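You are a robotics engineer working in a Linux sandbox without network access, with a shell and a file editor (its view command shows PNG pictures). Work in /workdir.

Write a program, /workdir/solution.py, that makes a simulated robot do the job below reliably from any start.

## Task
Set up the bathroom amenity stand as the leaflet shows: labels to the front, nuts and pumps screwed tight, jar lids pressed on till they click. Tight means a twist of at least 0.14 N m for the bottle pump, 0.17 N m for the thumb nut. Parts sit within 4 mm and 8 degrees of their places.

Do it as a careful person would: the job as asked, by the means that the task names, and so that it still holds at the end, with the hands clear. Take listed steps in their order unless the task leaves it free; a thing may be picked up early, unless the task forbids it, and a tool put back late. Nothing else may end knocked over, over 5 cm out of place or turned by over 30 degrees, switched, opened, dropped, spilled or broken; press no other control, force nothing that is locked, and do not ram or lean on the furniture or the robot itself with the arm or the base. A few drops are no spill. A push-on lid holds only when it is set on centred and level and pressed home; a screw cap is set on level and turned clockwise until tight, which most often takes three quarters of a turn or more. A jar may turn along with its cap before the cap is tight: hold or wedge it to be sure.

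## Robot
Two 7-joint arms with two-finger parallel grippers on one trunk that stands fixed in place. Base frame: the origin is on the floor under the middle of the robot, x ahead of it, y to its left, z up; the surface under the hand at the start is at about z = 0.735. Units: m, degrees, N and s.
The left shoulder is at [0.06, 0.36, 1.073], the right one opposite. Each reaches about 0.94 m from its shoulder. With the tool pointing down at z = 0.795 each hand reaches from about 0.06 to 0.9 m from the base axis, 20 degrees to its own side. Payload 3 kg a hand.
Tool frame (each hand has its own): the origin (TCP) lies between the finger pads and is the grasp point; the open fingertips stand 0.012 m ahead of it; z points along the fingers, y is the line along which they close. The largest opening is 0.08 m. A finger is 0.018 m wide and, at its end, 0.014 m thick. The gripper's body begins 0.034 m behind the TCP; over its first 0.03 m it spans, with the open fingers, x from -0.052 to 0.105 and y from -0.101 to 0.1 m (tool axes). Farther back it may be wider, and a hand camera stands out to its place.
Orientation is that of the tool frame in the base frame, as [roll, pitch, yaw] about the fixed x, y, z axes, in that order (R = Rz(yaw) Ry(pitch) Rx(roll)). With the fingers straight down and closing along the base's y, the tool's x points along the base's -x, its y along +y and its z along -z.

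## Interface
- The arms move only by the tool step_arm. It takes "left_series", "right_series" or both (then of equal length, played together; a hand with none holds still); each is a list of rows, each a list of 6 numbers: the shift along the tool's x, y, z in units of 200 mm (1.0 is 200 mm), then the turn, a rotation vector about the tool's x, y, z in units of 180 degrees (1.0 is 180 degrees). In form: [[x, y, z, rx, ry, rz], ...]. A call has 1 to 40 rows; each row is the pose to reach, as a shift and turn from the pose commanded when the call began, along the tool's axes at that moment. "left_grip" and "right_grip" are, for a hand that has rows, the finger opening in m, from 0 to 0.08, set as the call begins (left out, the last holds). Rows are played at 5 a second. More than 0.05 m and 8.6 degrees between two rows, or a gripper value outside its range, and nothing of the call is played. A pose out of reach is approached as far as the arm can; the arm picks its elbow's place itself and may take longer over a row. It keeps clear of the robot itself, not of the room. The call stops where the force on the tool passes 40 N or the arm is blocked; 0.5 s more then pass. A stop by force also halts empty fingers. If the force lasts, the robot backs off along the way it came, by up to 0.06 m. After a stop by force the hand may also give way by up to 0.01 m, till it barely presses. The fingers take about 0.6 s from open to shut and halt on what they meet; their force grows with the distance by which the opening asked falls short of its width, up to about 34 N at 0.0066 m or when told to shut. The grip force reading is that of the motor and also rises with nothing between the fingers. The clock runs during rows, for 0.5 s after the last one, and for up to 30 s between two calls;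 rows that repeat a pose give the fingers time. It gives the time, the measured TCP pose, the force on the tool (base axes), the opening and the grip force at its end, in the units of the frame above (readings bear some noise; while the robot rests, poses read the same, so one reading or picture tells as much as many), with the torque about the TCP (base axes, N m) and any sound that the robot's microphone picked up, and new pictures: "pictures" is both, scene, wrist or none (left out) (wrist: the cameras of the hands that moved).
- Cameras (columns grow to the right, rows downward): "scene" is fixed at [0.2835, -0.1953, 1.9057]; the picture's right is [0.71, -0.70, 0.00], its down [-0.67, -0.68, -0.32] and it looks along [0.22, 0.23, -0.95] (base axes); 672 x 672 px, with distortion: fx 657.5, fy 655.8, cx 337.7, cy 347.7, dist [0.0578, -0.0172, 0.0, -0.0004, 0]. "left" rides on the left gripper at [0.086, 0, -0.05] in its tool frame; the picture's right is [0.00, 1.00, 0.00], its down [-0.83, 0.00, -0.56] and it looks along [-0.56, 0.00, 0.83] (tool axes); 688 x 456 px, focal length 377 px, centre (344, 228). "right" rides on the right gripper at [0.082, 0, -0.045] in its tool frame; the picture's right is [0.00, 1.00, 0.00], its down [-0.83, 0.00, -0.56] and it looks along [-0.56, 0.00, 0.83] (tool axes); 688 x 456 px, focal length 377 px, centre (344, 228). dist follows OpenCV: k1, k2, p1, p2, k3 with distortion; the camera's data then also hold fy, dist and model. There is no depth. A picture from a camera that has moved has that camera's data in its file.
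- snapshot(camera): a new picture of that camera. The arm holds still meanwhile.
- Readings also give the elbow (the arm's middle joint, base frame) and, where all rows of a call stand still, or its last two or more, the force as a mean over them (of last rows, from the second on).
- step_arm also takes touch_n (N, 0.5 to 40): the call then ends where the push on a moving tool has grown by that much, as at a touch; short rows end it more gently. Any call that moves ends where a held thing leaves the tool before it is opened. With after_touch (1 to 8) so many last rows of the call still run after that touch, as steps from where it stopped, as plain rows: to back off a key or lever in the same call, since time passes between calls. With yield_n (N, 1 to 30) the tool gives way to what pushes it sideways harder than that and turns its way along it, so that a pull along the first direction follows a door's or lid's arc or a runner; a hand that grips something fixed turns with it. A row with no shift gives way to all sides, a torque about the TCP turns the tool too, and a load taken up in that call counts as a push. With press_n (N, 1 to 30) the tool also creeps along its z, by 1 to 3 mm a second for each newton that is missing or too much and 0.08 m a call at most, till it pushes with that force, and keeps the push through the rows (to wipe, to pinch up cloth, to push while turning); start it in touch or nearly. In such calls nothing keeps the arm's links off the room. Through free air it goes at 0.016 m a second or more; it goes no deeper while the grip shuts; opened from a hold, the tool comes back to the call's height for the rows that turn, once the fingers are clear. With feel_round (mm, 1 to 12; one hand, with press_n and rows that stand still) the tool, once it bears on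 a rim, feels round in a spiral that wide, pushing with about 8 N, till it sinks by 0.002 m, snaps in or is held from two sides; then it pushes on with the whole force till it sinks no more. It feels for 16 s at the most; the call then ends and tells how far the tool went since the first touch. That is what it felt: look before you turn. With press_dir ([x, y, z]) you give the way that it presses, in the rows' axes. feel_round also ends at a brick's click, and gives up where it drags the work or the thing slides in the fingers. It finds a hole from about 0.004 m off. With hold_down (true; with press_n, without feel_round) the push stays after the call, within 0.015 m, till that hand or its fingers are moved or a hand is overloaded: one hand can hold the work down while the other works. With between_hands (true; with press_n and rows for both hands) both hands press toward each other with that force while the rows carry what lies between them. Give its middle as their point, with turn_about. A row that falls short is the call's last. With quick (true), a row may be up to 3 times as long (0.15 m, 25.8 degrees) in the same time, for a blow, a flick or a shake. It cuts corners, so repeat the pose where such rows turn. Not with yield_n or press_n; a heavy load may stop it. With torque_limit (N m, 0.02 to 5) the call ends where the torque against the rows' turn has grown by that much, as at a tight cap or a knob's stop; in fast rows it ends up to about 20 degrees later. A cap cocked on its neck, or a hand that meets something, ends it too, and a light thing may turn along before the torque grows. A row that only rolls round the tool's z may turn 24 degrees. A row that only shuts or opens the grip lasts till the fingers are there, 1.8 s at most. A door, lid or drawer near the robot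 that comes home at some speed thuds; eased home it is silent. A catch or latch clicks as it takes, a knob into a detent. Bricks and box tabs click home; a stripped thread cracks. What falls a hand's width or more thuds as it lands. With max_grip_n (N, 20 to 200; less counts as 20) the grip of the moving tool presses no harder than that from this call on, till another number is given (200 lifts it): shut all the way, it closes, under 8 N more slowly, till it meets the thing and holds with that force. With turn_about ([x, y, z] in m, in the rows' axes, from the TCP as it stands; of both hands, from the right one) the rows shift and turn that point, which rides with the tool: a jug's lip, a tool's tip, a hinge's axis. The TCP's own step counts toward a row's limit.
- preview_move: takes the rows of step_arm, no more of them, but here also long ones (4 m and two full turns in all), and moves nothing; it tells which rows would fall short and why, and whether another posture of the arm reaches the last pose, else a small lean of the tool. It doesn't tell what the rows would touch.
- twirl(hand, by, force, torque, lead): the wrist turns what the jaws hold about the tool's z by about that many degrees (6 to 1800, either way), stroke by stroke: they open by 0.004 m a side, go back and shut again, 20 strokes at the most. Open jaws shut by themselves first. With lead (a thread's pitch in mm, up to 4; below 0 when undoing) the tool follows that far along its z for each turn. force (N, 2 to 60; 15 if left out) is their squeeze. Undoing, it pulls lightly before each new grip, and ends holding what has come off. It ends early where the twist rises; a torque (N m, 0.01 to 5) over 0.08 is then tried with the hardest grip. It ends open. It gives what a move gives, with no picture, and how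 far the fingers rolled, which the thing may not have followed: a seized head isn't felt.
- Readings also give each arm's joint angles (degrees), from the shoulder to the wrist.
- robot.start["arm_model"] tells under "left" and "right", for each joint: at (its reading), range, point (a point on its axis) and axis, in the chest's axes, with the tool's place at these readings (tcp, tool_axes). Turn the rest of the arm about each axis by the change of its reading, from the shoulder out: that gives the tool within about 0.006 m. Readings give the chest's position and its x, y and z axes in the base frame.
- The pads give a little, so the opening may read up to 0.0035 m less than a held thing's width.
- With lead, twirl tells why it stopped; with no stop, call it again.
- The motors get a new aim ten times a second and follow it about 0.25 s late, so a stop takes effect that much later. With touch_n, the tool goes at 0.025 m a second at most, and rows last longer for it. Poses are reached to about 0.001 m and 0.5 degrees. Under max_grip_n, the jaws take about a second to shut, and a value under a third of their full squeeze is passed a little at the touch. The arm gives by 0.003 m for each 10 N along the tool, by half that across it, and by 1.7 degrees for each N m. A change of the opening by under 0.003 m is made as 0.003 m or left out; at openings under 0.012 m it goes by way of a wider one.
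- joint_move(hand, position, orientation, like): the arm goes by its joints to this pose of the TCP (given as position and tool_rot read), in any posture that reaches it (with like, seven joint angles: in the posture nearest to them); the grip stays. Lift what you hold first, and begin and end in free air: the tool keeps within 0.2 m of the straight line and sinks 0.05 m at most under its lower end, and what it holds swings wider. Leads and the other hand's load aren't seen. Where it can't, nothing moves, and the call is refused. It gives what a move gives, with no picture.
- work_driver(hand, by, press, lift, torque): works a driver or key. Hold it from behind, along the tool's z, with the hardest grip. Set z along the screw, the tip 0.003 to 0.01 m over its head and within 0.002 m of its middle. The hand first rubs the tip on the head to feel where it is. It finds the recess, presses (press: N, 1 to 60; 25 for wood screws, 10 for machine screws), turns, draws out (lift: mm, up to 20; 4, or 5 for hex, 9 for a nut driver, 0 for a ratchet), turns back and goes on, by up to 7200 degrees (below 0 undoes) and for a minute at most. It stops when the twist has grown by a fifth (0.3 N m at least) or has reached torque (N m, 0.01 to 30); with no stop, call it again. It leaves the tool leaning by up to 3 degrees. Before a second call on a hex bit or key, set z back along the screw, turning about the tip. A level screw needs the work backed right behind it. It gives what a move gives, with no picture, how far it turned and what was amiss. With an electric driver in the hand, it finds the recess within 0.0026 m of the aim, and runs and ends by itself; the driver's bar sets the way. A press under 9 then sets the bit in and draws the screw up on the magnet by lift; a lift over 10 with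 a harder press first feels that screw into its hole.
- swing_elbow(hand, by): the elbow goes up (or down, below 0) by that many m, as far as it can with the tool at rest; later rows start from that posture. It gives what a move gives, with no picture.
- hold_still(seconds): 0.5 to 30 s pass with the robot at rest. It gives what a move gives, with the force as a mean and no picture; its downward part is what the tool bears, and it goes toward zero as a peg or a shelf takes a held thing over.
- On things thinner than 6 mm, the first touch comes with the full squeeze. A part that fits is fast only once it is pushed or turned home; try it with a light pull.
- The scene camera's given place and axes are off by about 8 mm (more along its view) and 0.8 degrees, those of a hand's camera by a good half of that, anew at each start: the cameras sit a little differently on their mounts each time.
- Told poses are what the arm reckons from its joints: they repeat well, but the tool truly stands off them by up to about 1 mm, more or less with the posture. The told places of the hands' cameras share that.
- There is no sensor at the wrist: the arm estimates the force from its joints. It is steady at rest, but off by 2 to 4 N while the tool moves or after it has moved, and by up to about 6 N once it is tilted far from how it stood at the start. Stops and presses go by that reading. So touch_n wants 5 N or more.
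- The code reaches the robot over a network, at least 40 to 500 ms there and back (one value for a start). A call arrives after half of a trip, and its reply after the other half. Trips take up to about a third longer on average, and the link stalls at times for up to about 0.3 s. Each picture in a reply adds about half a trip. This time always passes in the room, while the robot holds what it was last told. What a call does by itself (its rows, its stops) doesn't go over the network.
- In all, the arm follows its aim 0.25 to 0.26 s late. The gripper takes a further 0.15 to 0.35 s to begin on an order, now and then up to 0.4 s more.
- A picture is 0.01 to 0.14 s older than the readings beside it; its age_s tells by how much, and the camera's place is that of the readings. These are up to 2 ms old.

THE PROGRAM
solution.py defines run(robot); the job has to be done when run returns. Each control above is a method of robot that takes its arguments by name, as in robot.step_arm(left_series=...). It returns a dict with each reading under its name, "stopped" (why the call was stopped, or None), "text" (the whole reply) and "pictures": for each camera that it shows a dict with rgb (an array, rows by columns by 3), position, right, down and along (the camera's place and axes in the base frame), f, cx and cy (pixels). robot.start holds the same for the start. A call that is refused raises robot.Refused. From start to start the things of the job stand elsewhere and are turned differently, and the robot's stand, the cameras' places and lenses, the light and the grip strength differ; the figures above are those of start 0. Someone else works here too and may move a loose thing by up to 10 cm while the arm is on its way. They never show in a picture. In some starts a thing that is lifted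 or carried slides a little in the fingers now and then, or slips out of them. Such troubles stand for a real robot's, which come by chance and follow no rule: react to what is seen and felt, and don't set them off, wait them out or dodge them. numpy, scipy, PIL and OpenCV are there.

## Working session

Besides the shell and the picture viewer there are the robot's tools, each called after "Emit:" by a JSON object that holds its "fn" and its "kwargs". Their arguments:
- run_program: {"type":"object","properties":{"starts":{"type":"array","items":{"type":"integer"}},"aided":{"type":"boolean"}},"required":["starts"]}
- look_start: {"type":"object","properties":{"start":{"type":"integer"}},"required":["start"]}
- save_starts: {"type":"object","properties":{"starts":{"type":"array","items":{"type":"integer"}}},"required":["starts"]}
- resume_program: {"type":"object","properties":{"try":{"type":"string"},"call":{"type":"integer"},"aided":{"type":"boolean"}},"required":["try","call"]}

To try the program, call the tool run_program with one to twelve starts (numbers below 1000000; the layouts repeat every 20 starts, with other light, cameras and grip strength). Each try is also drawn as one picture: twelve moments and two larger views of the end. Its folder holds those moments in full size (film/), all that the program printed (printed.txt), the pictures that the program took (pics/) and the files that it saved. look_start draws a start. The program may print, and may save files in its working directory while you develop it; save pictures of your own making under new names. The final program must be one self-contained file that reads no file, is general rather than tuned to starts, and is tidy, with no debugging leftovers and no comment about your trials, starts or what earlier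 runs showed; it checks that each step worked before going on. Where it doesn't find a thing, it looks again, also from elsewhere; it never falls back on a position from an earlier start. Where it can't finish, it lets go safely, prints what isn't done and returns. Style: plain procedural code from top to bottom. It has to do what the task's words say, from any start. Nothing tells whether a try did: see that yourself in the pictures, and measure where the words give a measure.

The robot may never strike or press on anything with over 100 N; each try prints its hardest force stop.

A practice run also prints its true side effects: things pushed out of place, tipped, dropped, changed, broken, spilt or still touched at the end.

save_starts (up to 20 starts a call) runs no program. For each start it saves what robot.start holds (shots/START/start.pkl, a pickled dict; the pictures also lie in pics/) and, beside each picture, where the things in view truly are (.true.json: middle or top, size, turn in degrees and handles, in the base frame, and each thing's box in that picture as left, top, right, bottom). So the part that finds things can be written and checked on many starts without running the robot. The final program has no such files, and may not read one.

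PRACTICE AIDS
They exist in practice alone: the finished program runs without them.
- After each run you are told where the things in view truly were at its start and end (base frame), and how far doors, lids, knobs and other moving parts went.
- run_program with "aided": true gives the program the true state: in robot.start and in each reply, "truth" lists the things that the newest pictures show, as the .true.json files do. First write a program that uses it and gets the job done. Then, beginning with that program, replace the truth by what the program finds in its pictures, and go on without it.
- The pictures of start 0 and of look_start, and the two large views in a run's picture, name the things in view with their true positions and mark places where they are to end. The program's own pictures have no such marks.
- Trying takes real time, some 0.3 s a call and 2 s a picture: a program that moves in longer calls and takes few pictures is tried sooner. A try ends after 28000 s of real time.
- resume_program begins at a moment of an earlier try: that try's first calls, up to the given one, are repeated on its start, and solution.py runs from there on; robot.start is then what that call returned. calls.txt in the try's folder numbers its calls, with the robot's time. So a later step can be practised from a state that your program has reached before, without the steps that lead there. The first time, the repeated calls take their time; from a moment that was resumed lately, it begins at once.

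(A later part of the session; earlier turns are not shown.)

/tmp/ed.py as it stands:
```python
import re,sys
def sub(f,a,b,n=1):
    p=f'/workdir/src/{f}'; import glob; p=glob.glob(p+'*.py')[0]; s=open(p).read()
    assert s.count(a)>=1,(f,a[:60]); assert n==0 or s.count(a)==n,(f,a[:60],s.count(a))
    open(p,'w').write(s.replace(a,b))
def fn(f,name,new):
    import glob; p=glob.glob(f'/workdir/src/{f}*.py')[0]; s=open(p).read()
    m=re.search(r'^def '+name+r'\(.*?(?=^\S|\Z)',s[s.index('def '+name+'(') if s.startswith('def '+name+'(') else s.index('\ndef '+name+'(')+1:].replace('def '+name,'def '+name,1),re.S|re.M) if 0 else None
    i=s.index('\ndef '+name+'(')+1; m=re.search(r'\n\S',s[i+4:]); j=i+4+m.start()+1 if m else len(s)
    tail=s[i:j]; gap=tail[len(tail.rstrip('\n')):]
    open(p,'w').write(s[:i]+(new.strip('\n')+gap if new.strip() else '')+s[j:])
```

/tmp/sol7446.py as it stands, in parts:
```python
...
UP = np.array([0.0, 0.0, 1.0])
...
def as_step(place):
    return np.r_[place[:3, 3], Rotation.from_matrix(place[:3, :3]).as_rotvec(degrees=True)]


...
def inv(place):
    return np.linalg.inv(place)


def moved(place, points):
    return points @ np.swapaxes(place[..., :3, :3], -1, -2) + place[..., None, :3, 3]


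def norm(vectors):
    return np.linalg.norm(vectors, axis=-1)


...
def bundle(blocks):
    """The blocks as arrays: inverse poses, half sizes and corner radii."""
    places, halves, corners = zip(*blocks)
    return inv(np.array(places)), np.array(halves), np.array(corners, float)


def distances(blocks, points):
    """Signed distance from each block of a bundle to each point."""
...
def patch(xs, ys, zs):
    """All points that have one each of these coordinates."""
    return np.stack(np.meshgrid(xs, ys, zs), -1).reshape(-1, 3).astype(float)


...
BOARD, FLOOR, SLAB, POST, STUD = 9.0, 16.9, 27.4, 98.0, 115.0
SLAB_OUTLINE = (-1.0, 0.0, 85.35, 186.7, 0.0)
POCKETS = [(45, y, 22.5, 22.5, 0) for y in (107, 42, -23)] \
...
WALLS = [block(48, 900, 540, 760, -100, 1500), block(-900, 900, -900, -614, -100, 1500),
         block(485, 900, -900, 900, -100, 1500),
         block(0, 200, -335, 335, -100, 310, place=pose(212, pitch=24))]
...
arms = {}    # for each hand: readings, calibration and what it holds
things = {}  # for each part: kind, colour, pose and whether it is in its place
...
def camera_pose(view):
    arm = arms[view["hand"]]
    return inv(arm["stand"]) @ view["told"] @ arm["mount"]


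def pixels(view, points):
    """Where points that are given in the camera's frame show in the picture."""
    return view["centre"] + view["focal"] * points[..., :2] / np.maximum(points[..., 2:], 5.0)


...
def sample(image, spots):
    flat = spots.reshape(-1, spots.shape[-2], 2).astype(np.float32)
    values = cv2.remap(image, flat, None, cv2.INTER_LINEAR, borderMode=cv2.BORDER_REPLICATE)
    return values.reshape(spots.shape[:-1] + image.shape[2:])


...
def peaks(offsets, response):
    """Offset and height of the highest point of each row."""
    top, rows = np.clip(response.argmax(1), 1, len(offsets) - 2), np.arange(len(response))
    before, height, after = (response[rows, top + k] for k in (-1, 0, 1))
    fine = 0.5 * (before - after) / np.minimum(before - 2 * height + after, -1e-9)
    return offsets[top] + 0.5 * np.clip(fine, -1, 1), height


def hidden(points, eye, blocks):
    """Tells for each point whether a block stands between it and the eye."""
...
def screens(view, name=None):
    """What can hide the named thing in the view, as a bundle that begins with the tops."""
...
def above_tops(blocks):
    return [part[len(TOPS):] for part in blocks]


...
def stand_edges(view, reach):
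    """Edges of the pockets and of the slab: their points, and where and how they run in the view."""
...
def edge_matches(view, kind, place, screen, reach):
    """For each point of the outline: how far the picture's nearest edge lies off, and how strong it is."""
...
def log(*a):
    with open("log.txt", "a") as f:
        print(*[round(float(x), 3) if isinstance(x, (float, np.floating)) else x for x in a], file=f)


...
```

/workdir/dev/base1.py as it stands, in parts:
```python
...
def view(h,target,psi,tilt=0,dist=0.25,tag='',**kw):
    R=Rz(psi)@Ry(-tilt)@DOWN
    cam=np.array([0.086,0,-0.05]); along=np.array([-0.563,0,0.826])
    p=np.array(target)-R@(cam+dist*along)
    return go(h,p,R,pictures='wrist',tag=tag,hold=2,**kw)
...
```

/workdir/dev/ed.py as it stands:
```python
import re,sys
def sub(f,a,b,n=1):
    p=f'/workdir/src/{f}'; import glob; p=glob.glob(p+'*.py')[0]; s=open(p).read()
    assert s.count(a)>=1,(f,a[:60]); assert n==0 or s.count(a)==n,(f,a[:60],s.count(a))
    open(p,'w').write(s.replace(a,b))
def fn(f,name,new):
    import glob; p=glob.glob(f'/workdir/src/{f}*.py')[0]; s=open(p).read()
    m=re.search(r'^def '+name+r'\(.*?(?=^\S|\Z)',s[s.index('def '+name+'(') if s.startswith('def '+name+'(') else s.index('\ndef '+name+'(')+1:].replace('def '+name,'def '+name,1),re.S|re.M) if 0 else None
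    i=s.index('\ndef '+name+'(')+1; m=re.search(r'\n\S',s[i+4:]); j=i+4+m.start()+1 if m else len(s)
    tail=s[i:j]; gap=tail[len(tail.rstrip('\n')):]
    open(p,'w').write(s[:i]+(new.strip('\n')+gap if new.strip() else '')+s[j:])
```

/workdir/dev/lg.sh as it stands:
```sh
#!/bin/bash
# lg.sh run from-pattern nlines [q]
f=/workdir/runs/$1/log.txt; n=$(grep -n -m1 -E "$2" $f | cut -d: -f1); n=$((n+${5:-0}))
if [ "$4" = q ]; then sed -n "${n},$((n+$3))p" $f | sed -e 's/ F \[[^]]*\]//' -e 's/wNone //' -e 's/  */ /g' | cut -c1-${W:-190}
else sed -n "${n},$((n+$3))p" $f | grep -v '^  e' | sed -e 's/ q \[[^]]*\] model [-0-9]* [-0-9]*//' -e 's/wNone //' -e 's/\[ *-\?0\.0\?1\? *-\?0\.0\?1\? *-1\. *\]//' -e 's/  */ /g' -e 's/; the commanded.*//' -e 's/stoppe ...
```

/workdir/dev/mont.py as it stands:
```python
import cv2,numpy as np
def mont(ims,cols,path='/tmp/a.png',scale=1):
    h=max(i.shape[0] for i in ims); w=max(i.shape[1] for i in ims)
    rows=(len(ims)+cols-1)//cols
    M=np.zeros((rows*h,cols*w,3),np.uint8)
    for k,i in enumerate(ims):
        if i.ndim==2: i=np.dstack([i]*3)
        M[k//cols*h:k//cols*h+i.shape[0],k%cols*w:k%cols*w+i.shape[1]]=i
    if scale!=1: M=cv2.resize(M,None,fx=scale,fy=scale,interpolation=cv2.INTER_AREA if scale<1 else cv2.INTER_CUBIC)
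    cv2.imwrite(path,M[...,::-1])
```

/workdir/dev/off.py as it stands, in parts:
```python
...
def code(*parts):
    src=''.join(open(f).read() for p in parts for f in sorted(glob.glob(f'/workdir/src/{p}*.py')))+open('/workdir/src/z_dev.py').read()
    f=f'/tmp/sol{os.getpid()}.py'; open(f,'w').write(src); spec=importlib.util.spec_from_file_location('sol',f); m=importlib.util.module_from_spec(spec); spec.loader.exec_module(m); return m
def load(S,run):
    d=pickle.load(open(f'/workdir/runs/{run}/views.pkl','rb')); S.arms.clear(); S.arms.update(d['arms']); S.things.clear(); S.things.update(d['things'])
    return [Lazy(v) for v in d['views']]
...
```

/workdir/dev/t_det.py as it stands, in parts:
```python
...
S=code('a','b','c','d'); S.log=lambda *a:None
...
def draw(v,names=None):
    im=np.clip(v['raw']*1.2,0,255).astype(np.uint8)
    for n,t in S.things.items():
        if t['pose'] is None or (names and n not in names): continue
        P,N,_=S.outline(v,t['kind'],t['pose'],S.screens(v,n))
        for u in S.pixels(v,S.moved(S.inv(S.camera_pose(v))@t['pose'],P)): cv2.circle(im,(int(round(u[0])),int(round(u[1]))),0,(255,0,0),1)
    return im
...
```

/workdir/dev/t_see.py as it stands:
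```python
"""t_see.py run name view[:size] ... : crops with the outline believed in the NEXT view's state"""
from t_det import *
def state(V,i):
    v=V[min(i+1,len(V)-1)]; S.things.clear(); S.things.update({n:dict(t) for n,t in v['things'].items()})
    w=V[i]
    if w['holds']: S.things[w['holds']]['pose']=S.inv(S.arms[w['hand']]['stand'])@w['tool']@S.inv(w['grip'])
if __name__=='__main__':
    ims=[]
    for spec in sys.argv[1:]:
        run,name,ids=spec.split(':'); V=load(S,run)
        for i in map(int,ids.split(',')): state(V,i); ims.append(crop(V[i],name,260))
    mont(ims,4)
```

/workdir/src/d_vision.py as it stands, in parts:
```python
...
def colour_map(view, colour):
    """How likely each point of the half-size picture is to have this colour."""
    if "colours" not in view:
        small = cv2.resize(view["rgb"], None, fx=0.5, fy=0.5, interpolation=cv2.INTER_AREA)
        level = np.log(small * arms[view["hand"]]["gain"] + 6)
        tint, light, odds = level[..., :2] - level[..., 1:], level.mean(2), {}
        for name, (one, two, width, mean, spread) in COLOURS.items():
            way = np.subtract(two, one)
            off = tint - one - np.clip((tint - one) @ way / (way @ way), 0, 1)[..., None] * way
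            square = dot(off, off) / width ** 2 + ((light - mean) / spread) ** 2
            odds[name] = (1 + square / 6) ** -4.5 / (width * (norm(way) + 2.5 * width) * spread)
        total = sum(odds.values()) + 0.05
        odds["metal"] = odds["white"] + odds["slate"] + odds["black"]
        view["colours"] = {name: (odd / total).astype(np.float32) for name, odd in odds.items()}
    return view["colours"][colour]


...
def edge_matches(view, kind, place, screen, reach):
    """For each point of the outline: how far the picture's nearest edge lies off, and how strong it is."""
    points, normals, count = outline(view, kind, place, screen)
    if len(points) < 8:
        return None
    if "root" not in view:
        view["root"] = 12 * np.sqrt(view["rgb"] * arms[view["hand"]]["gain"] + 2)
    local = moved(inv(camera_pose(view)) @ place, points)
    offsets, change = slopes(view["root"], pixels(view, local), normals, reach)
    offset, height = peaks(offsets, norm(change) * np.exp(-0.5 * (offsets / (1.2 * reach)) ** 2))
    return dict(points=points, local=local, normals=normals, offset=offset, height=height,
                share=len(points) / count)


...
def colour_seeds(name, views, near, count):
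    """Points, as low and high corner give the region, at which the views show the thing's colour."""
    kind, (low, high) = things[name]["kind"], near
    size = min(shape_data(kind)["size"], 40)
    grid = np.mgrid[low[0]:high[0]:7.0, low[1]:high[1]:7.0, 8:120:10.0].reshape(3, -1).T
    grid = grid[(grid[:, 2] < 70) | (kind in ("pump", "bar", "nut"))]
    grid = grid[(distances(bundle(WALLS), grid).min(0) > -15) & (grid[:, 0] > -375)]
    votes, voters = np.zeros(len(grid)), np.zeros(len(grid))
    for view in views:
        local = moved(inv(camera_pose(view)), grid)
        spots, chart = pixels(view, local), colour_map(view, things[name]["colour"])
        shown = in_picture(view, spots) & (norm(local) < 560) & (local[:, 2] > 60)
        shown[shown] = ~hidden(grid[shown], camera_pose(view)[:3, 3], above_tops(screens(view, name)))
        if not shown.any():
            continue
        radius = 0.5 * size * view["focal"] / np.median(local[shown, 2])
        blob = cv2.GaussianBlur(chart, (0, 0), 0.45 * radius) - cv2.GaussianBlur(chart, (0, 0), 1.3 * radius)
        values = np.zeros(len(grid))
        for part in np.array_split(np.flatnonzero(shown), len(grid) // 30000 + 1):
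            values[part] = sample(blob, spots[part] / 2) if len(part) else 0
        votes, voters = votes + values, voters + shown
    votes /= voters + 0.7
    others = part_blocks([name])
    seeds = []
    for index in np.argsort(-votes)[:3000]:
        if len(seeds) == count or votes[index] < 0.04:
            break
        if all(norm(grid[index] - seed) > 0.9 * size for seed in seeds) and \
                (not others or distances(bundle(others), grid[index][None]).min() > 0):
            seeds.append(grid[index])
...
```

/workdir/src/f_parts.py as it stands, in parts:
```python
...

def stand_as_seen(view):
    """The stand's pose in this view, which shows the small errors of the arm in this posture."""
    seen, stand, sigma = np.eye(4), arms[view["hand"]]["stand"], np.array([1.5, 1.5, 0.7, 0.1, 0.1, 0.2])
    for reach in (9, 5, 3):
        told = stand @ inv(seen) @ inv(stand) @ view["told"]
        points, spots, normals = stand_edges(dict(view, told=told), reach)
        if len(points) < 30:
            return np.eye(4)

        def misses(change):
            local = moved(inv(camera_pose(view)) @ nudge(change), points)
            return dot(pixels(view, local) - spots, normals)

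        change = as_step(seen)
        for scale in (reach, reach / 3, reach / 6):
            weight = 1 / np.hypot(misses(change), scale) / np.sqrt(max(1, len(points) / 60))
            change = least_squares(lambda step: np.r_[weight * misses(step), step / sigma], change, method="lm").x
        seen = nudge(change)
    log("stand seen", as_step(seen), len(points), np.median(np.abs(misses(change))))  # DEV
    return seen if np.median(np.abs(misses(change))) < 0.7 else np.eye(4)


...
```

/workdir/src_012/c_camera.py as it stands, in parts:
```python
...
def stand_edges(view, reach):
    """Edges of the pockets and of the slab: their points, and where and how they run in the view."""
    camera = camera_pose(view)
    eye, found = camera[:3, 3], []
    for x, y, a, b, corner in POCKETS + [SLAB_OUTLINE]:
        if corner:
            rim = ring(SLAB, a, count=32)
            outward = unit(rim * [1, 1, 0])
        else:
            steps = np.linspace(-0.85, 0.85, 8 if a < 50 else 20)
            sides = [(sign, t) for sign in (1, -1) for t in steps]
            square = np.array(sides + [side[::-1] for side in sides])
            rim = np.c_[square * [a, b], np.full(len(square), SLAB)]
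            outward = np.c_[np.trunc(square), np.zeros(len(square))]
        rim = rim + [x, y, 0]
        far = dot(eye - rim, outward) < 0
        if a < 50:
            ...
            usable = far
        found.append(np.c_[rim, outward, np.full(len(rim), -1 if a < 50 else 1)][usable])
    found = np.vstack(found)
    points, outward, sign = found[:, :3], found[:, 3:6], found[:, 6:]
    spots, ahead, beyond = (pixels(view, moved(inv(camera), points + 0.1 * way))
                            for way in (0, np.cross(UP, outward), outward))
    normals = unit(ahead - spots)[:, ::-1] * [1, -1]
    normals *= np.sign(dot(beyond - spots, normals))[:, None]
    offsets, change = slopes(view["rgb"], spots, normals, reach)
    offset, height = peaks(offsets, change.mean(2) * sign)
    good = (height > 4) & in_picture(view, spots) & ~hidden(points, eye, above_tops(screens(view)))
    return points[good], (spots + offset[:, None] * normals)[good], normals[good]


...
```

```bash
cd /workdir; for s in 122 123 130 135 136 138 139; do grep "^located.*pump" runs/013_start$s/log.txt | sed -e 's/\[ */[/' -e 's/  */ /g' | awk '{for(i=1;i<=NF;i++) if($i ~ /^\[/){x=$(i+2); y=$(i+5); break}; gsub(/\]/,"",y); printf "z%.0f:%s ",x,y}'; echo; done; python dev/t_see.py "013_start122:shampoo pump:90,91,92,93"; grep -h "heard" runs/013*/log.txt | sed -E 's/.*(heard[^]]*).*/\1/' | sort | uniq -c
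```

```text
z90:-12.35 z115:-162.06 z107:29.35 z90:0.92 z114:175.74 z107:3.91 z90:-0.04 z115:-86.75 z107:3.51 
z90:0.01 z115:-87.46 z107:5.61 z90:-1.28 z115:-71.18 z107:0.36 z90:0.95 z116:-39.51 z107:4.7 
z90:0.88 z106:-88.73 z106:-89.41 z90:-0.82 z114:-86.98 z107:1.62 z90:-1.4 z115:-95.07 z107:3.2 
z90:0.08 z114:-175.94 z107:6.05 z90:1.02 z115:-106.63 z107:2.05 z90:1.06 z115:-41.51 z107:5.79 
z90:0.7 z115:-79.19 z107:3.26 z90:-0.15 z114:174.73 z107:6.69 z90:0.04 z115:-87.34 z107:2.34 
z90:0.53 z115:-175.47 z107:6.55 z90:-0.37 z115:-87.37 z107:3.01 z90:-0.05 z116:-46.82 z106:4.48 
z90:-0.59 z114:174.65 z107:3.17 z90:-1.51 z115:-87.92 z107:4.24 z90:-1.39 z114:177.86 z107:5.99 
     14 heard: snap'
```

View /tmp/a.png

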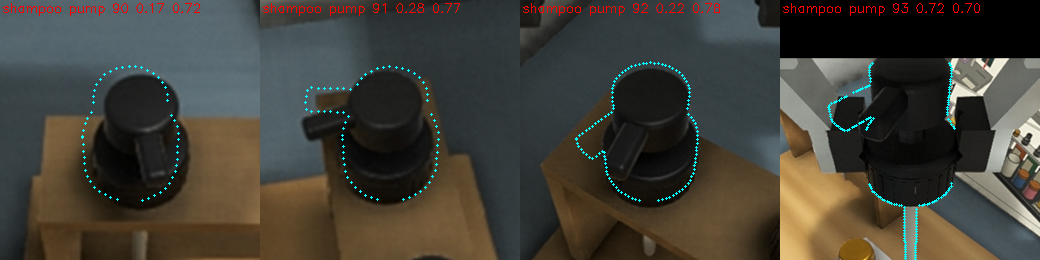

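```bash
cd /workdir; dev/lg.sh 013_start136 "plan blue jar" 14 | cut -c1-150; echo; dev/lg.sh 013_start138 "===== soap dish" 42 | grep -v "w80\|n2 \[" | cut -c1-190
```

```text
plan blue jar right final 0.0 grip [ 0. 0. 44. 0. 0. 45.] askew [0. 0. 0.] 44 62 62 to [-45. 12. 16.9 0. 0. -60. ]
 c575 r t1366.6 n3 w62 [ 24.5 -261.1 171. ] W 61.9 F [-0.2, -0.6, 2.1] 
 c576 r t1368.8 n3 [ 24.8 -260.8 112.7] W 61.9 F [-0.5, 0.9, 1.7] 
before grasp blue jar 0.889 1.0 [0.02 0.12 0.02] [ 0.16 -0.01 -0.15] view 125
 c577 r t1370.3 n4 [ 24.9 -260.7 94.7] W 61.9 F [-0.4, 0.5, 0.7] 
 c578 r t1374.3 n17 {'touch_n': 9} [ 24.3 -260.2 52.5] W 61.9 F [1.1, 0.9, 1.6] 
 c579 r t1376.0 n1 w0 {'max_grip_n': 200} [ 24.5 -260.2 52.7] W 43.1 F [1.8, -0.4, 1.6] 
 c580 r t1377.6 n14 {'touch_n': 14} [ 24.3 -260.3 83.2] W 2.0 F [0.0, 0.7, 1.8] STOP 7 (right hand): the held thing left the tool
TROUBLE blue jar it can't be lifted
 c581 r t1378.8 n3 [ 24.4 -260.3 82.9] W 0.0 F [0.1, 0.7, 1.7] 
lost blue jar
 c582 r t1382.2 n14 {'touch_n': 20} [ 24. -260.8 143.2] W 0.0 F [0.1, 1.7, -0.1] 
 c583 r t1383.8 n5 w80 [ 15.7 -307.7 183.9] W 80.1 F [-0.4, 0.8, 1.3] 
 c584 r t1384.8 n2 [ 16.1 -309. 183.1] W 80.1 F [-0.4, 0.3, 1.0] 

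===== soap dish 1639.5
 c661 r t1644.3 n15 [-259.6 -287.8 328.1] W 80.0 F [-0.4, -1.5, -0.7] 
located soap dish 0.999 True 2 [-57.32 265.16 8.73 0. 0. -0.22] views [152, 153]
offset soap dish 397.553 -8.169 0.22
plan soap dish left final 1.674 grip [-25.2 0. 24.5 -0. -0. -90. ] askew [0. 0. 0.] 3.0 21.0 21.0 to [ -45. -132.2 16.9 0. 0. 0. ]
 c667 l t1657.7 n4 w21.0 [-82.7 264.8 169.1] W 21.1 F [-1.2, -1.7, -0.1] 
 c668 l t1659.1 n4 [-81.9 265.6 93.5] W 21.1 F [-0.8, 0.7, 0.5] 
before grasp soap dish 0.712 1.0 [ 0.13 -0.09 0.06] [-0.43 0.02 0.08] view 154
 c669 l t1660.7 n4 [-83.2 264.8 75.3] W 21.1 F [-3.1, -0.9, 1.2] 
 c670 l t1664.5 n16 {'touch_n': 9} [-82.8 265. 33.6] W 21.1 F [-0.7, -0.1, -0.2] 
 c671 l t1665.9 n1 w0 {'max_grip_n': 200} [-82.9 265. 33.6] W 2.3 F [-1.7, 0.1, 0.5] 
 c672 l t1669.3 n14 {'touch_n': 14} [-83.3 265. 93.1] W 2.3 F [0.0, -0.7, -2.0] 
 c673 l t1672.6 n12 [ -71.6 -132.3 142.8] W 2.3 F [-1.1, -0.4, -1.0] 
 c674 l t1674.0 n3 [ -69.9 -132.1 81.1] W 2.3 F [-2.0, 0.0, 0.2] 
in hand soap dish 0.236 0.487 [ 0.01 0.03 4.07 0.77 -1.31 0.83] view 155
 c675 l t1676.3 n3 [ -70.2 -132.2 84.2] [ 0.01 0.02 -1. ] W 2.3 F [-0.8, -0.7, -1.1] 
in hand soap dish 0.47 0.47 [-0.01 -0.12 -0.09 -0.11 0.23 -0.21] view 156
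 c677 l t1680.2 n6 [ -70.7 -132.4 60.9] [ 0.01 0.02 -1. ] W 2.3 F [-0.9, -0.7, 0.7] 
 c678 l t1682.8 n20 {'touch_n': 7} [ -69.4 -133.3 55.1] [ 0.02 0.01 -1. ] W 2.3 F [-0.7, -0.2, 2.2] STOP 9 (left hand): the force on the tool changed by as much as was as
lowered soap dish 9.73
 c679 l t1686.0 n5 {'press_n': 8, 'feel_round': 3, 'press_dir': [-0.01357900940004226, -0.01749824780765026, 0.9997546808229385]} [ -71.2 -133.3 51.4] [ 0.07 0.02 -1. ] W
felt soap dish 6.033 [-1.03 -0.98 6.03]
 c680 l t1687.8 n6 [ -70.6 -131.6 68.8] [ 0.01 0.02 -1. ] W 2.3 F [-1.9, -0.6, -1.0] 
 c681 l t1689.0 n3 [ -69.7 -132.8 84.1] [ 0.01 0.02 -1. ] W 2.3 F [-2.6, 1.1, -0.3] 
in hand soap dish 0.531 0.531 [ 0.35 0.2 -0.02 -0.31 -0.52 0.09] view 157
 c683 l t1692.9 n6 [ -70.1 -132.4 60.9] [ 0.01 0.03 -1. ] W 2.3 F [-1.9, -0.8, -0.9] 
 c684 l t1695.1 n20 {'touch_n': 7} [ -70.3 -133.4 56.4] [ 0.01 0.02 -1. ] W 2.3 F [-3.3, 0.6, 0.6] STOP 8 (left hand): the force on the tool changed by as much as was ask
lowered soap dish 11.063
 c685 l t1700.1 n5 {'press_n': 8, 'feel_round': 3, 'press_dir': [-0.022307173578348126, -0.012260475447820121, 0.9996759828808225]} [ -73.2 -132.9 47.6] [ 0.15 0.03 -0.99
felt soap dish 2.267 [-2.84 -0.23 2.27]
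 c686 l t1702.1 n1 w21.0 [ -72.9 -133. 48.4] [ 0.15 0.03 -0.99] W 21.5 F [-2.0, -1.1, -0.6] 
 c687 l t1705.5 n14 {'touch_n': 11} [ -81.6 -133. 105.2] [ 0.14 0.03 -0.99] W 21.5 F [-0.6, -0.2, -0.7] 
```

```bash
cd /workdir; for s in 122 123 130 135 136 138; do echo == $s; grep -v "^  [ce]" runs/013_start$s/log.txt | sed -n "/===== soap dish/,/===== soap [0-9]/p" | grep  "^stand seen\|^plan\|^in hand\|^lowered\|^felt\|^before" | head -7 | sed -e 's/soap dish//' -e 's/  */ /g' | cut -c1-150; done
```

```text
== 122
plan right final 2.455 grip [-25.2 0. 24.5 0. 0. 90. ] askew [0. 0. 0.] 3.0 21.0 21.0 to [ -45. -132.2 16.9 0. 0. 0. ]
before grasp 0.661 1.0 [-0.06 -0.08 -0.15] [0.25 0.11 0.09] view 165
in hand 0.195 0.431 [ 1.61 -0.72 -0.89 -0.88 -1.99 -1.04] view 166
lowered 11.163
felt 0.964 [-1.48 -1.04 0.96]
stand seen [-0.35 0.93 0.38 0.01 -0.03 0.05] 35 0.199
== 123
plan right final 0.434 grip [-25.2 0. 24.5 0. 0. 90. ] askew [0. 0. 0.] 3.0 21.0 21.0 to [ -45. -132.2 16.9 0. 0. 0. ]
before grasp 0.533 1.0 [-0.16 -0.09 -0.21] [-0.45 -0.14 0.18] view 150
in hand 0.469 0.469 [ 0.17 -0.29 -0. -0.05 -0.42 -0.17] view 151
lowered 11.064
felt 4.768 [-1.46 0.6 4.77]
in hand 0.475 0.475 [ 0.11 0.03 0.03 0.06 -0.47 -0.13] view 152
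lowered 10.935
== 130
plan left final 1.538 grip [-25.2 0. 24.5 -0. -0. -90. ] askew [0. 0. 0.] 3.0 21.0 21.0 to [ -45. -132.2 16.9 0. 0. 0. ]
before grasp 0.801 1.0 [ 0.26 -0.04 0.12] [-0.41 -0.08 -0.11] view 215
in hand 0.588 0.588 [-0.11 0.04 0.16 0.46 -0.47 0.45] view 216
lowered 0.454
stand seen [-2.64 0.1 -0.4 0.02 -0.05 -0.15] 47 1.125
== 135
plan right final 2.788 grip [ 25.2 0. 24.5 -0. -0. -90. ] askew [0. 0. 0.] 3.0 21.0 21.0 to [ -45. -132.2 16.9 0. 0. 180. ]
before grasp 0.652 1.0 [-0.18 0.13 -0.08] [-0.6 -0.18 -0.25] view 160
in hand 0.446 0.446 [ 0.25 -0.07 0.26 -0.7 -0.63 -0.49] view 161
lowered 10.779
felt 3.48 [ 0.49 -0.19 3.48]
stand seen [-0.86 -0.32 -0.47 0.02 -0.01 -0.23] 34 1.928
stand seen [ 3.2 0.47 -0.3 0.01 0.03 0.15] 53 0.718
== 136
plan left final 1.056 grip [-25.2 0. 24.5 4.71 4.71 -89.91] askew [ 0. 0. -0.] 3.0 21.0 21.0 to [ -45. -132.2 16.9 0. 0. 0. ]
before grasp 0.687 0.896 [ 0.07 -0.03 -0.01] [-0.58 -0.3 0.05] view 168
in hand 0.695 0.695 [-0.49 -0.26 -0.14 -0.07 0.06 0.03] view 169
lowered 6.124
felt 5.726 [-1.06 -0.44 5.73]
in hand 0.319 0.697 [-0.24 -0.22 4.77 0.57 -0.98 0.93] view 170
in hand 0.724 0.724 [ 0.28 -0.22 0.07 0.2 0. -0.13] view 171
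== 138
plan left final 1.674 grip [-25.2 0. 24.5 -0. -0. -90. ] askew [0. 0. 0.] 3.0 21.0 21.0 to [ -45. -132.2 16.9 0. 0. 0. ]
before grasp 0.712 1.0 [ 0.13 -0.09 0.06] [-0.43 0.02 0.08] view 154
in hand 0.236 0.487 [ 0.01 0.03 4.07 0.77 -1.31 0.83] view 155
in hand 0.47 0.47 [-0.01 -0.12 -0.09 -0.11 0.23 -0.21] view 156
lowered 9.73
felt 6.033 [-1.03 -0.98 6.03]
in hand 0.531 0.531 [ 0.35 0.2 -0.02 -0.31 -0.52 0.09] view 157
```

```bash
cd /workdir; cat > /tmp/t.py <<'E'
import sys; sys.path.insert(0,'/workdir/dev')
from t_see import *
ims=[]
for run,i in (('122',166),('123',151),('138',155),('138',157)):
    V=load(S,'013_start'+run); state(V,i); v=V[i]; im=draw(v,['soap dish'])
    ims.append(im[0:456,120:570])
mont(ims,2)
E
python /tmp/t.py
```

```text
(no output)
```

View /tmp/a.png

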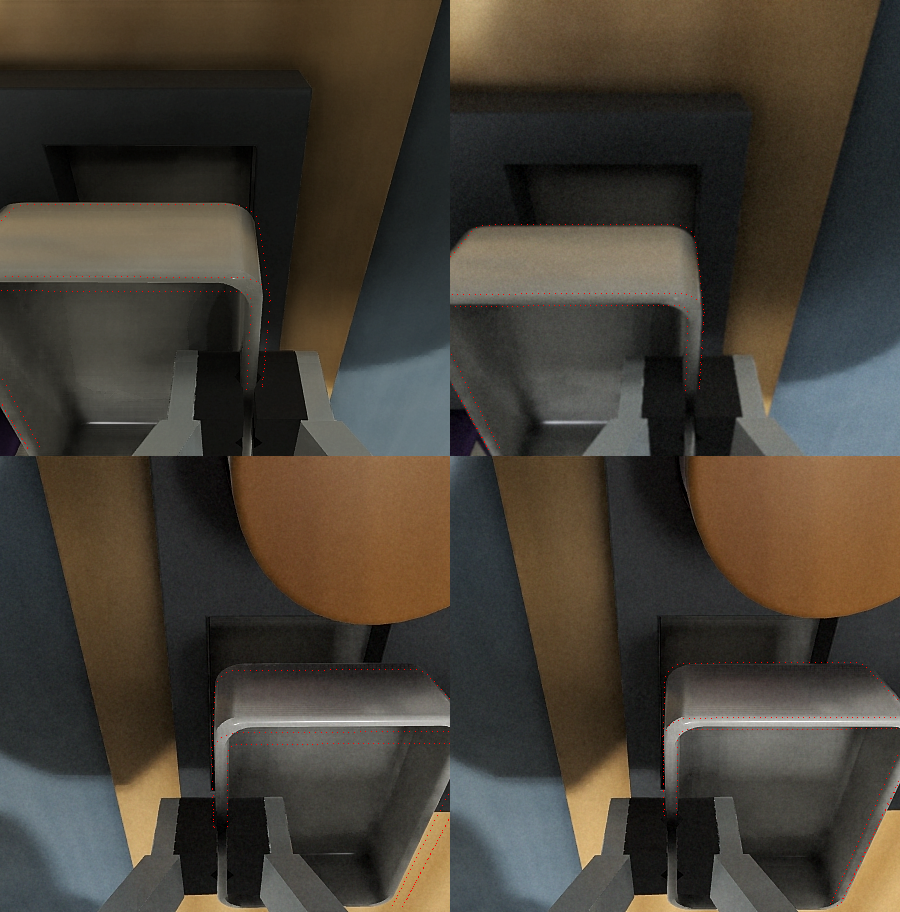

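```bash
cd /workdir; for s in 123 136; do dev/lg.sh 013_start$s "plan soap dish" 50 | sed -n '1,/^located/p' | grep -v "n[236] \[" | sed -e "s/'press_dir[^}]*//" | cut -c1-130; done; cat > /tmp/t.py <<'E'
import sys; sys.path.insert(0,'/workdir/dev')
from t_see import *
ims=[]
for run,i in (('138',156),('123',152),('136',169),('130',216)):
    V=load(S,'013_start'+run); state(V,i); v=V[i]; im=draw(v,['soap dish']); im=(255*(im/255.)**.6).astype(np.uint8)
    x,y,a,b,_=S.POCKETS[-1]
    for z,col in ((S.SLAB,(0,255,0)),(S.FLOOR,(0,255,255))):
        t=np.linspace(-1,1,40); P=np.vstack([np.c_[x+a*t,y+b*s+0*t,z+0*t] for s in(1,-1)]+[np.c_[x+a*s+0*t,y+b*t,z+0*t] for s in(1,-1)])
        for u in S.pixels(v,S.moved(S.inv(S.camera_pose(v)),P)): cv2.circle(im,(int(round(u[0])),int(round(u[1]))),0,col,1)
    ims.append(cv2.resize(im[90:400,120:570],None,fx=1.3,fy=1.3))
mont(ims,2)
E
python /tmp/t.py
```

```text
plan soap dish right final 0.434 grip [-25.2 0. 24.5 0. 0. 90. ] askew [0. 0. 0.] 3.0 21.0 21.0 to [ -45. -132.2 16.9 0. 0. 0. ]
 c675 r t1721.3 n10 w21.0 [-195.2 228.7 160.4] W 21.3 F [0.8, 0.3, -1.6] 
 c676 r t1722.8 n4 [-194.1 229.1 84.7] W 21.3 F [1.7, -2.2, 0.7] 
before grasp soap dish 0.533 1.0 [-0.16 -0.09 -0.21] [-0.45 -0.14 0.18] view 150
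 c677 r t1724.4 n4 [-196.1 229.1 66.2] W 21.3 F [-1.3, -2.0, 2.7] 
 c678 r t1728.3 n16 {'touch_n': 9} [-195.2 229. 25. ] W 21.3 F [-0.6, -1.6, 2.3] 
 c679 r t1729.6 n1 w0 {'max_grip_n': 200} [-195.1 229.1 25.1] W 2.5 F [-0.4, -1.2, 2.3] 
 c680 r t1733.0 n14 {'touch_n': 14} [-195.2 228.9 84.2] W 2.5 F [1.3, 0.0, -1.7] 
 c681 r t1736.4 n12 [ -70.4 -131.4 136.3] W 2.5 F [-0.4, 0.3, -1.7] 
in hand soap dish 0.469 0.469 [ 0.17 -0.29 -0. -0.05 -0.42 -0.17] view 151
 c684 r t1744.0 n19 {'touch_n': 7} [ -70.2 -131.9 52.5] W 2.6 F [1.0, -2.5, 1.0] STOP 8 (right hand): the force on the tool change
lowered soap dish 11.064
 c685 r t1748.1 n5 {'press_n': 8, 'feel_round': 3, } [ -72. -131.4 46.2] [ 0.12 -0. -0.99] 
felt soap dish 4.768 [-1.46 0.6 4.77]
in hand soap dish 0.475 0.475 [ 0.11 0.03 0.03 0.06 -0.47 -0.13] view 152
 c690 r t1757.8 n19 {'touch_n': 7} [ -70.4 -132.2 52.4] W 2.6 F [-1.1, -1.5, 0.8] STOP 9 (right hand): the force on the tool chang
lowered soap dish 10.935
 c691 r t1762.3 n5 {'press_n': 8, 'feel_round': 3, } [ -72.4 -131.4 45. ] [ 0.14 -0.01 -0.99
felt soap dish 3.54 [-1.9 0.48 3.54]
in hand soap dish 0.431 0.431 [ 0.2 -0.24 -0.05 0.13 -0.36 -0.08] view 153
 c696 r t1771.7 n19 {'touch_n': 7} [ -70. -131.3 52.8] [ 0. -0.02 -1. ] W 2.5 F [0.5, -1.1, 1.7] STOP 7 (right hand): the force on
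lowered soap dish 11.382
 c697 r t1784.6 n5 {'press_n': 8, 'feel_round': 3, } [ -72.8 -130.7 45.4] [ 0.11 -0.03 -0.99
felt soap dish 3.99 [-2.05 0.98 3.99]
in hand soap dish 0.459 0.459 [ 0.24 0.02 0.16 -0.18 -0.8 0.1 ] view 154
 c702 r t1795.9 n19 {'touch_n': 7} [ -70.7 -131.6 42.1] [-0. -0.03 -1. ] W 2.5 F [1.2, -1.8, 0.0] STOP 16 (right hand): the force 
lowered soap dish 0.537
 c703 r t1797.2 n1 w21.0 [ -70.8 -131.5 42.1] [-0. -0.04 -1. ] W 21.5 F [0.4, -0.8, 0.2] 
 c704 r t1800.7 n14 {'touch_n': 11} [ -70.5 -131.6 102.2] [-0. -0.04 -1. ] W 21.5 F [0.0, -2.0, -2.6] 
 c705 r t1805.1 n18 w80 [ -90.2 -115.3 178.2] W 80.0 F [0.2, -0.2, -0.1] 
located soap dish 0.715 True 2 [ -44.24 -132.18 16.93 -0. -0.01 -0.06] views [155, 156]
plan soap dish left final 1.056 grip [-25.2 0. 24.5 4.71 4.71 -89.91] askew [ 0. 0. -0.] 3.0 21.0 21.0 to [ -45. -132.2 16.9 0. 0.
 c718 l t1740.3 n5 w21.0 [-83.7 266.6 169.9] [-0. 0.1 -0.99] W 20.7 F [-0.7, -1.0, -0.8] 
 c719 l t1741.7 n4 [-82.6 265.2 93.1] [-0. 0.1 -0.99] W 20.7 F [-1.4, -1.1, -0.1] 
before grasp soap dish 0.687 0.896 [ 0.07 -0.03 -0.01] [-0.58 -0.3 0.05] view 168
 c720 l t1743.3 n4 [-83.3 265.3 75.9] [ 0. 0.11 -0.99] W 20.7 F [-0.7, -0.9, 0.1] 
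 c721 l t1747.3 n17 {'touch_n': 9} [-83.1 266.1 33. ] [ 0. 0.11 -0.99] W 20.7 F [-1.0, -1.6, 0.6] 
 c722 l t1748.5 n1 w0 {'max_grip_n': 200} [-83.3 265.8 33. ] [-0.01 0.1 -0.99] W 2.8 F [-0.8, -1.3, 0.2] 
 c723 l t1751.9 n14 {'touch_n': 14} [-82.9 265.8 93.3] [-0.01 0.1 -0.99] W 2.8 F [1.1, -0.1, -1.7] 
 c724 l t1755.2 n12 [ -73.5 -132.8 141.8] [ 0.01 0.11 -0.99] W 2.8 F [-0.3, 0.0, -2.3] 
in hand soap dish 0.695 0.695 [-0.49 -0.26 -0.14 -0.07 0.06 0.03] view 169
 c727 l t1762.3 n20 {'touch_n': 7} [ -70. -132. 47.4] W 2.5 F [-0.5, -1.8, 0.6] STOP 12 (left hand): the force on the tool changed
lowered soap dish 6.124
 c728 l t1779.6 n5 {'press_n': 8, 'feel_round': 3, } [ -71. -132.1 47. ] [ 0.01 0.1 -0.99] W 
felt soap dish 5.726 [-1.06 -0.44 5.73]
in hand soap dish 0.319 0.697 [-0.24 -0.22 4.77 0.57 -0.98 0.93] view 170
in hand soap dish 0.724 0.724 [ 0.28 -0.22 0.07 0.2 0. -0.13] view 171
 c735 l t1793.7 n19 {'touch_n': 7} [ -70.1 -131.9 47.7] [ 0.01 0.12 -0.99] W 2.5 F [-1.3, -0.3, -0.5] STOP 16 (left hand): the for
lowered soap dish 1.616
 c736 l t1794.8 n1 w21.0 [ -69.7 -133. 47.9] [ 0.01 0.13 -0.99] W 20.7 F [-0.8, -0.4, -1.1] 
 c737 l t1798.2 n14 {'touch_n': 11} [ -70.1 -132.3 107.4] [ 0.01 0.13 -0.99] W 20.7 F [-0.8, -0.9, -1.0] 
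 c738 l t1802.7 n19 w80 [ -91.9 -148.5 179.9] W 80.1 F [-0.6, -0.3, 0.4] 
located soap dish 0.886 True 2 [ -44.72 -132.85 17.01 0. -0. 0.28] views [172, 173]
```

View /tmp/a.png

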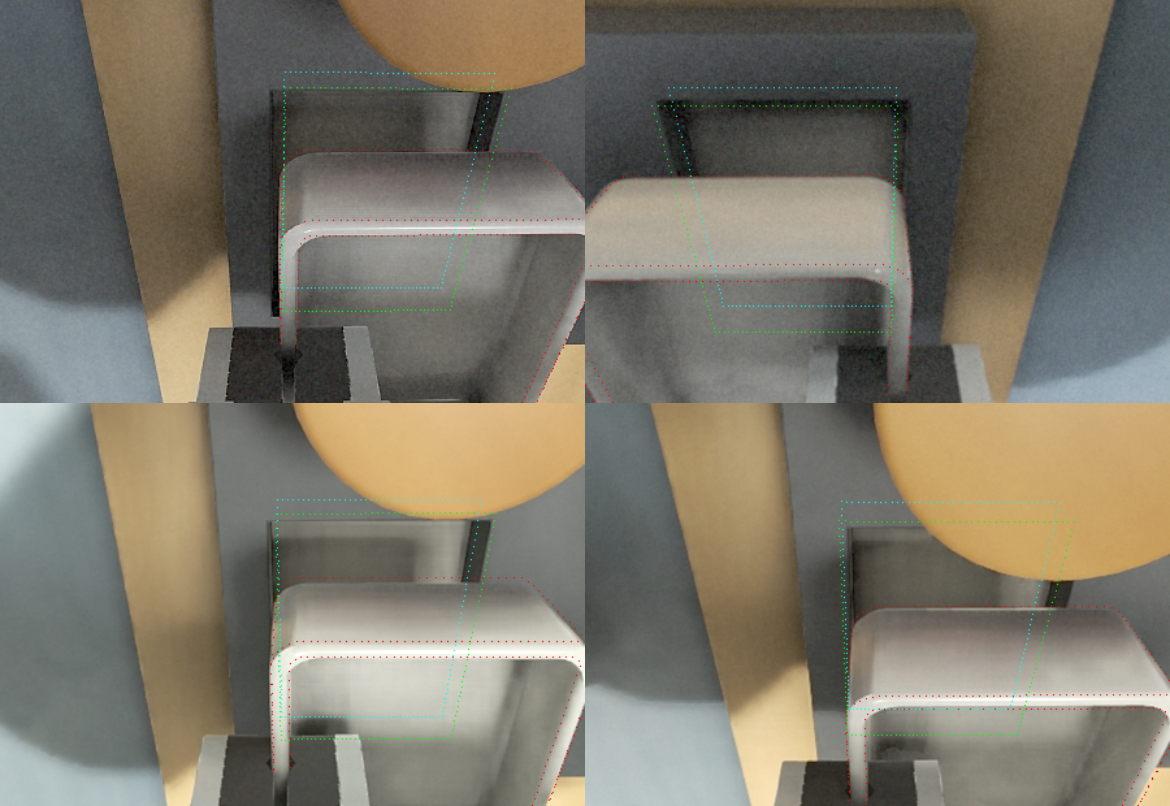

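```bash
cd /workdir; cp -r src src_013; cat > /tmp/e.py <<'E'
import sys; sys.path.insert(0,'/workdir/dev')
from ed import *
# memory
fn('c','slopes','''def profiles(image, spots, normals, reach):
    """The colours across an edge, half a pixel apart, and their offsets from each spot."""
    offsets = np.arange(-reach - 1, reach + 1.01, 0.5)
    line = spots[:, None] + offsets[:, None] * normals[:, None]
    along = (normals[:, ::-1] * [1, -1])[:, None]
    return offsets[1:-1], sum(sample(image, line + k * along) for k in (-1, 0, 1)) / 3


def slopes(profile):
    return profile[:, 2:] - profile[:, :-2]
''')
sub('c','''    offsets, change = slopes(view["rgb"], spots, normals, reach)
    offset, height = peaks(offsets, change.mean(2) * sign)
''','''    offsets, colours = profiles(view["rgb"], spots, normals, reach)
    offset, height = peaks(offsets, slopes(colours).mean(2) * sign)
''')
sub('d','''    if "root" not in view:
        view["root"] = 12 * np.sqrt(view["rgb"] * arms[view["hand"]]["gain"] + 2)
''','')
sub('d','''    offsets, change = slopes(view["root"], pixels(view, local), normals, reach)
''','''    offsets, colours = profiles(view["rgb"], pixels(view, local), normals, reach)
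    change = slopes(12 * np.sqrt(colours * arms[view["hand"]]["gain"] + 2))
''')
sub('d','''(odd / total).astype(np.float32) for name, odd in odds.items()}
    return view["colours"][colour]''','''(255 * odd / total).astype(np.uint8) for name, odd in odds.items()}
    return view["colours"][colour] * np.float32(1 / 255)''')
sub('d','''        shown[shown] = ~hidden(grid[shown], camera_pose(view)[:3, 3], above_tops(screens(view, name)))
        if not shown.any():
            continue
''','''        if not shown.any():
            continue
''')
sub('d','''        values = np.zeros(len(grid))
        for part in np.array_split(np.flatnonzero(shown), len(grid) // 30000 + 1):
            values[part] = sample(blob, spots[part] / 2) if len(part) else 0
        votes, voters = votes + values, voters + shown
''','''        screen = above_tops(screens(view, name))
        for part in np.array_split(np.flatnonzero(shown), shown.sum() // 1500 + 1):
            bare = ~hidden(grid[part], camera_pose(view)[:3, 3], screen)
            votes[part] += bare * sample(blob, spots[part] / 2)
            voters[part] += bare
''')
sub('d','''    grid = np.mgrid[low[0]:high[0]:7.0, low[1]:high[1]:7.0, 8:120:10.0].reshape(3, -1).T
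    grid = grid[(grid[:, 2] < 70) | (kind in ("pump", "bar", "nut"))]
    grid = grid[(distances(bundle(WALLS), grid).min(0) > -15) & (grid[:, 0] > -375)]
''','''    plan = patch(np.arange(max(low[0], -374), high[0], 7), np.arange(low[1], high[1], 7), 0)
    layers = [plan + z * UP for z in range(8, 120 if kind in ("pump", "bar", "nut") else 70, 10)]
    grid = np.vstack([layer[distances(bundle(WALLS), layer).min(0) > -15] for layer in layers])
''')
# landmarks
sub('c','''    eye, found = camera[:3, 3], []
    for x, y, a, b, corner in POCKETS + [SLAB_OUTLINE]:
''','''    eye, found = camera[:3, 3], []
    feet = [thing["pose"][:3, 3] for name, thing in things.items()
            if thing["pose"] is not None and name != view["load"][0]]
    empty = [pocket for pocket in POCKETS if all(norm(foot - [*pocket[:2], FLOOR]) > 25 for foot in feet)]
    for x, y, a, b, corner in empty + [SLAB_OUTLINE]:
''')
sub('c','''"""Edges of the pockets and of the slab:''','''"""Edges of the slab and its empty pockets:''')
sub('f','''def stand_as_seen(view):''','''def landmarks(view, reach):
    """Like stand_edges, with the outlines of the parts that sit snugly in the stand."""
    found = [stand_edges(view, reach)]
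    for name, thing in things.items():
        if thing["done"] and thing["kind"] in ("bottle", "bar", "jar", "lid", "mug", "dish"):
            yaw = np.degrees(np.arctan2(thing["goal"][1, 0], thing["goal"][0, 0]))
            match = edge_matches(view, thing["kind"], thing["goal"], screens(view, name), reach)
            if match:
                spots = pixels(view, match["local"]) + match["offset"][:, None] * match["normals"]
                clear = np.flatnonzero(match["height"] > 4)[::3]
                found.append((moved(thing["goal"], match["points"])[clear], spots[clear], match["normals"][clear]))
    return [np.vstack(column) for column in zip(*found)]


def stand_as_seen(view):''')
sub('f','''            yaw = np.degrees(np.arctan2(thing["goal"][1, 0], thing["goal"][0, 0]))
''','')
sub('f','''stand_edges(dict(view, told=told), reach)''','''landmarks(dict(view, told=told), reach)''')
E
python /tmp/e.py; cat > dev/t_stand.py <<'E'
"""stand_as_seen in the late views, against the final frame of the run"""
from off import *
import re,time
S=code(*'abcdef'); L=[]; S.log=lambda *a:L.append(a)
for run in sys.argv[1:]:
    V=load(S,run); G={p[0]:p for p in S.PARTS}; out=[]; txt=open(f'/workdir/runs/{run}/log.txt').read().split('\ninspect')[0]
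    ids=[]
    for m in re.finditer(r'^located (.*?) [\d.]+ \w+ \d+ \[ *(\S+) +(\S+).* views \[(.*)\]|^in hand (.*?) [\d.]+ .* view (\d+)',txt,re.M):
        if m[1] and abs(float(m[2]))<85 and abs(float(m[3]))<186: ids+=[(m[1],int(i),'') for i in m[4].split(',')]
        if m[5]: ids.append((m[5],int(m[6]),'*'))
    first=[k for k,(n,i,h) in enumerate(ids) if n=='sign'][0]; A0={h:a['stand'].copy() for h,a in S.arms.items()}
    st=pickle.load(open(f'/workdir/runs/{run}/state_09.pkl','rb'))
    for h in S.arms: S.arms[h]['stand']=st['arms'][h]['stand']
    last=None; t0=time.time()
    for n,i,h in ids[first:]:
        v=V[i]; w=V[i] if h else V[min(i+2,len(V)-1)]
        S.things.clear(); S.things.update({k:dict(t) for k,t in v['things'].items()}); L.clear()
        s=S.as_step(S.stand_as_seen(v))
        if n!=last: out.append('\n  '+n[:12].ljust(12)); last=n
        out.append(f"{v['hand'][0]}{h}({s[0]:.1f} {s[1]:.1f} {s[5]:.2f} n{L[0][2] if L else 0} m{L[0][3] if L else 0:.1f})"); v.pop('rgb',0)
    print(run,round((time.time()-t0)/len(ids[first:]),2),' '.join(out[:60]))
E
OMP_NUM_THREADS=1 python dev/t_stand.py 013_start122 013_start135 013_start138
```

```text
Traceback (most recent call last):
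  File "/workdir/dev/t_stand.py", line 18, in <module>
    s=S.as_step(S.stand_as_seen(v))
                ~~~~~~~~~~~~~~~^^^
  File "/tmp/sol7848.py", line 1634, in stand_as_seen
    points, spots, normals = landmarks(dict(view, told=told), reach)
                             ~~~~~~~~~^^^^^^^^^^^^^^^^^^^^^^^^^^^^^^
  File "/tmp/sol7848.py", line 1618, in landmarks
    found = [stand_edges(view, reach)]
             ~~~~~~~~~~~^^^^^^^^^^^^^
  File "/tmp/sol7848.py", line 757, in stand_edges
    offsets, colours = profiles(view["rgb"], spots, normals, reach)
                                ~~~~^^^^^^^
KeyError: 'rgb'
```

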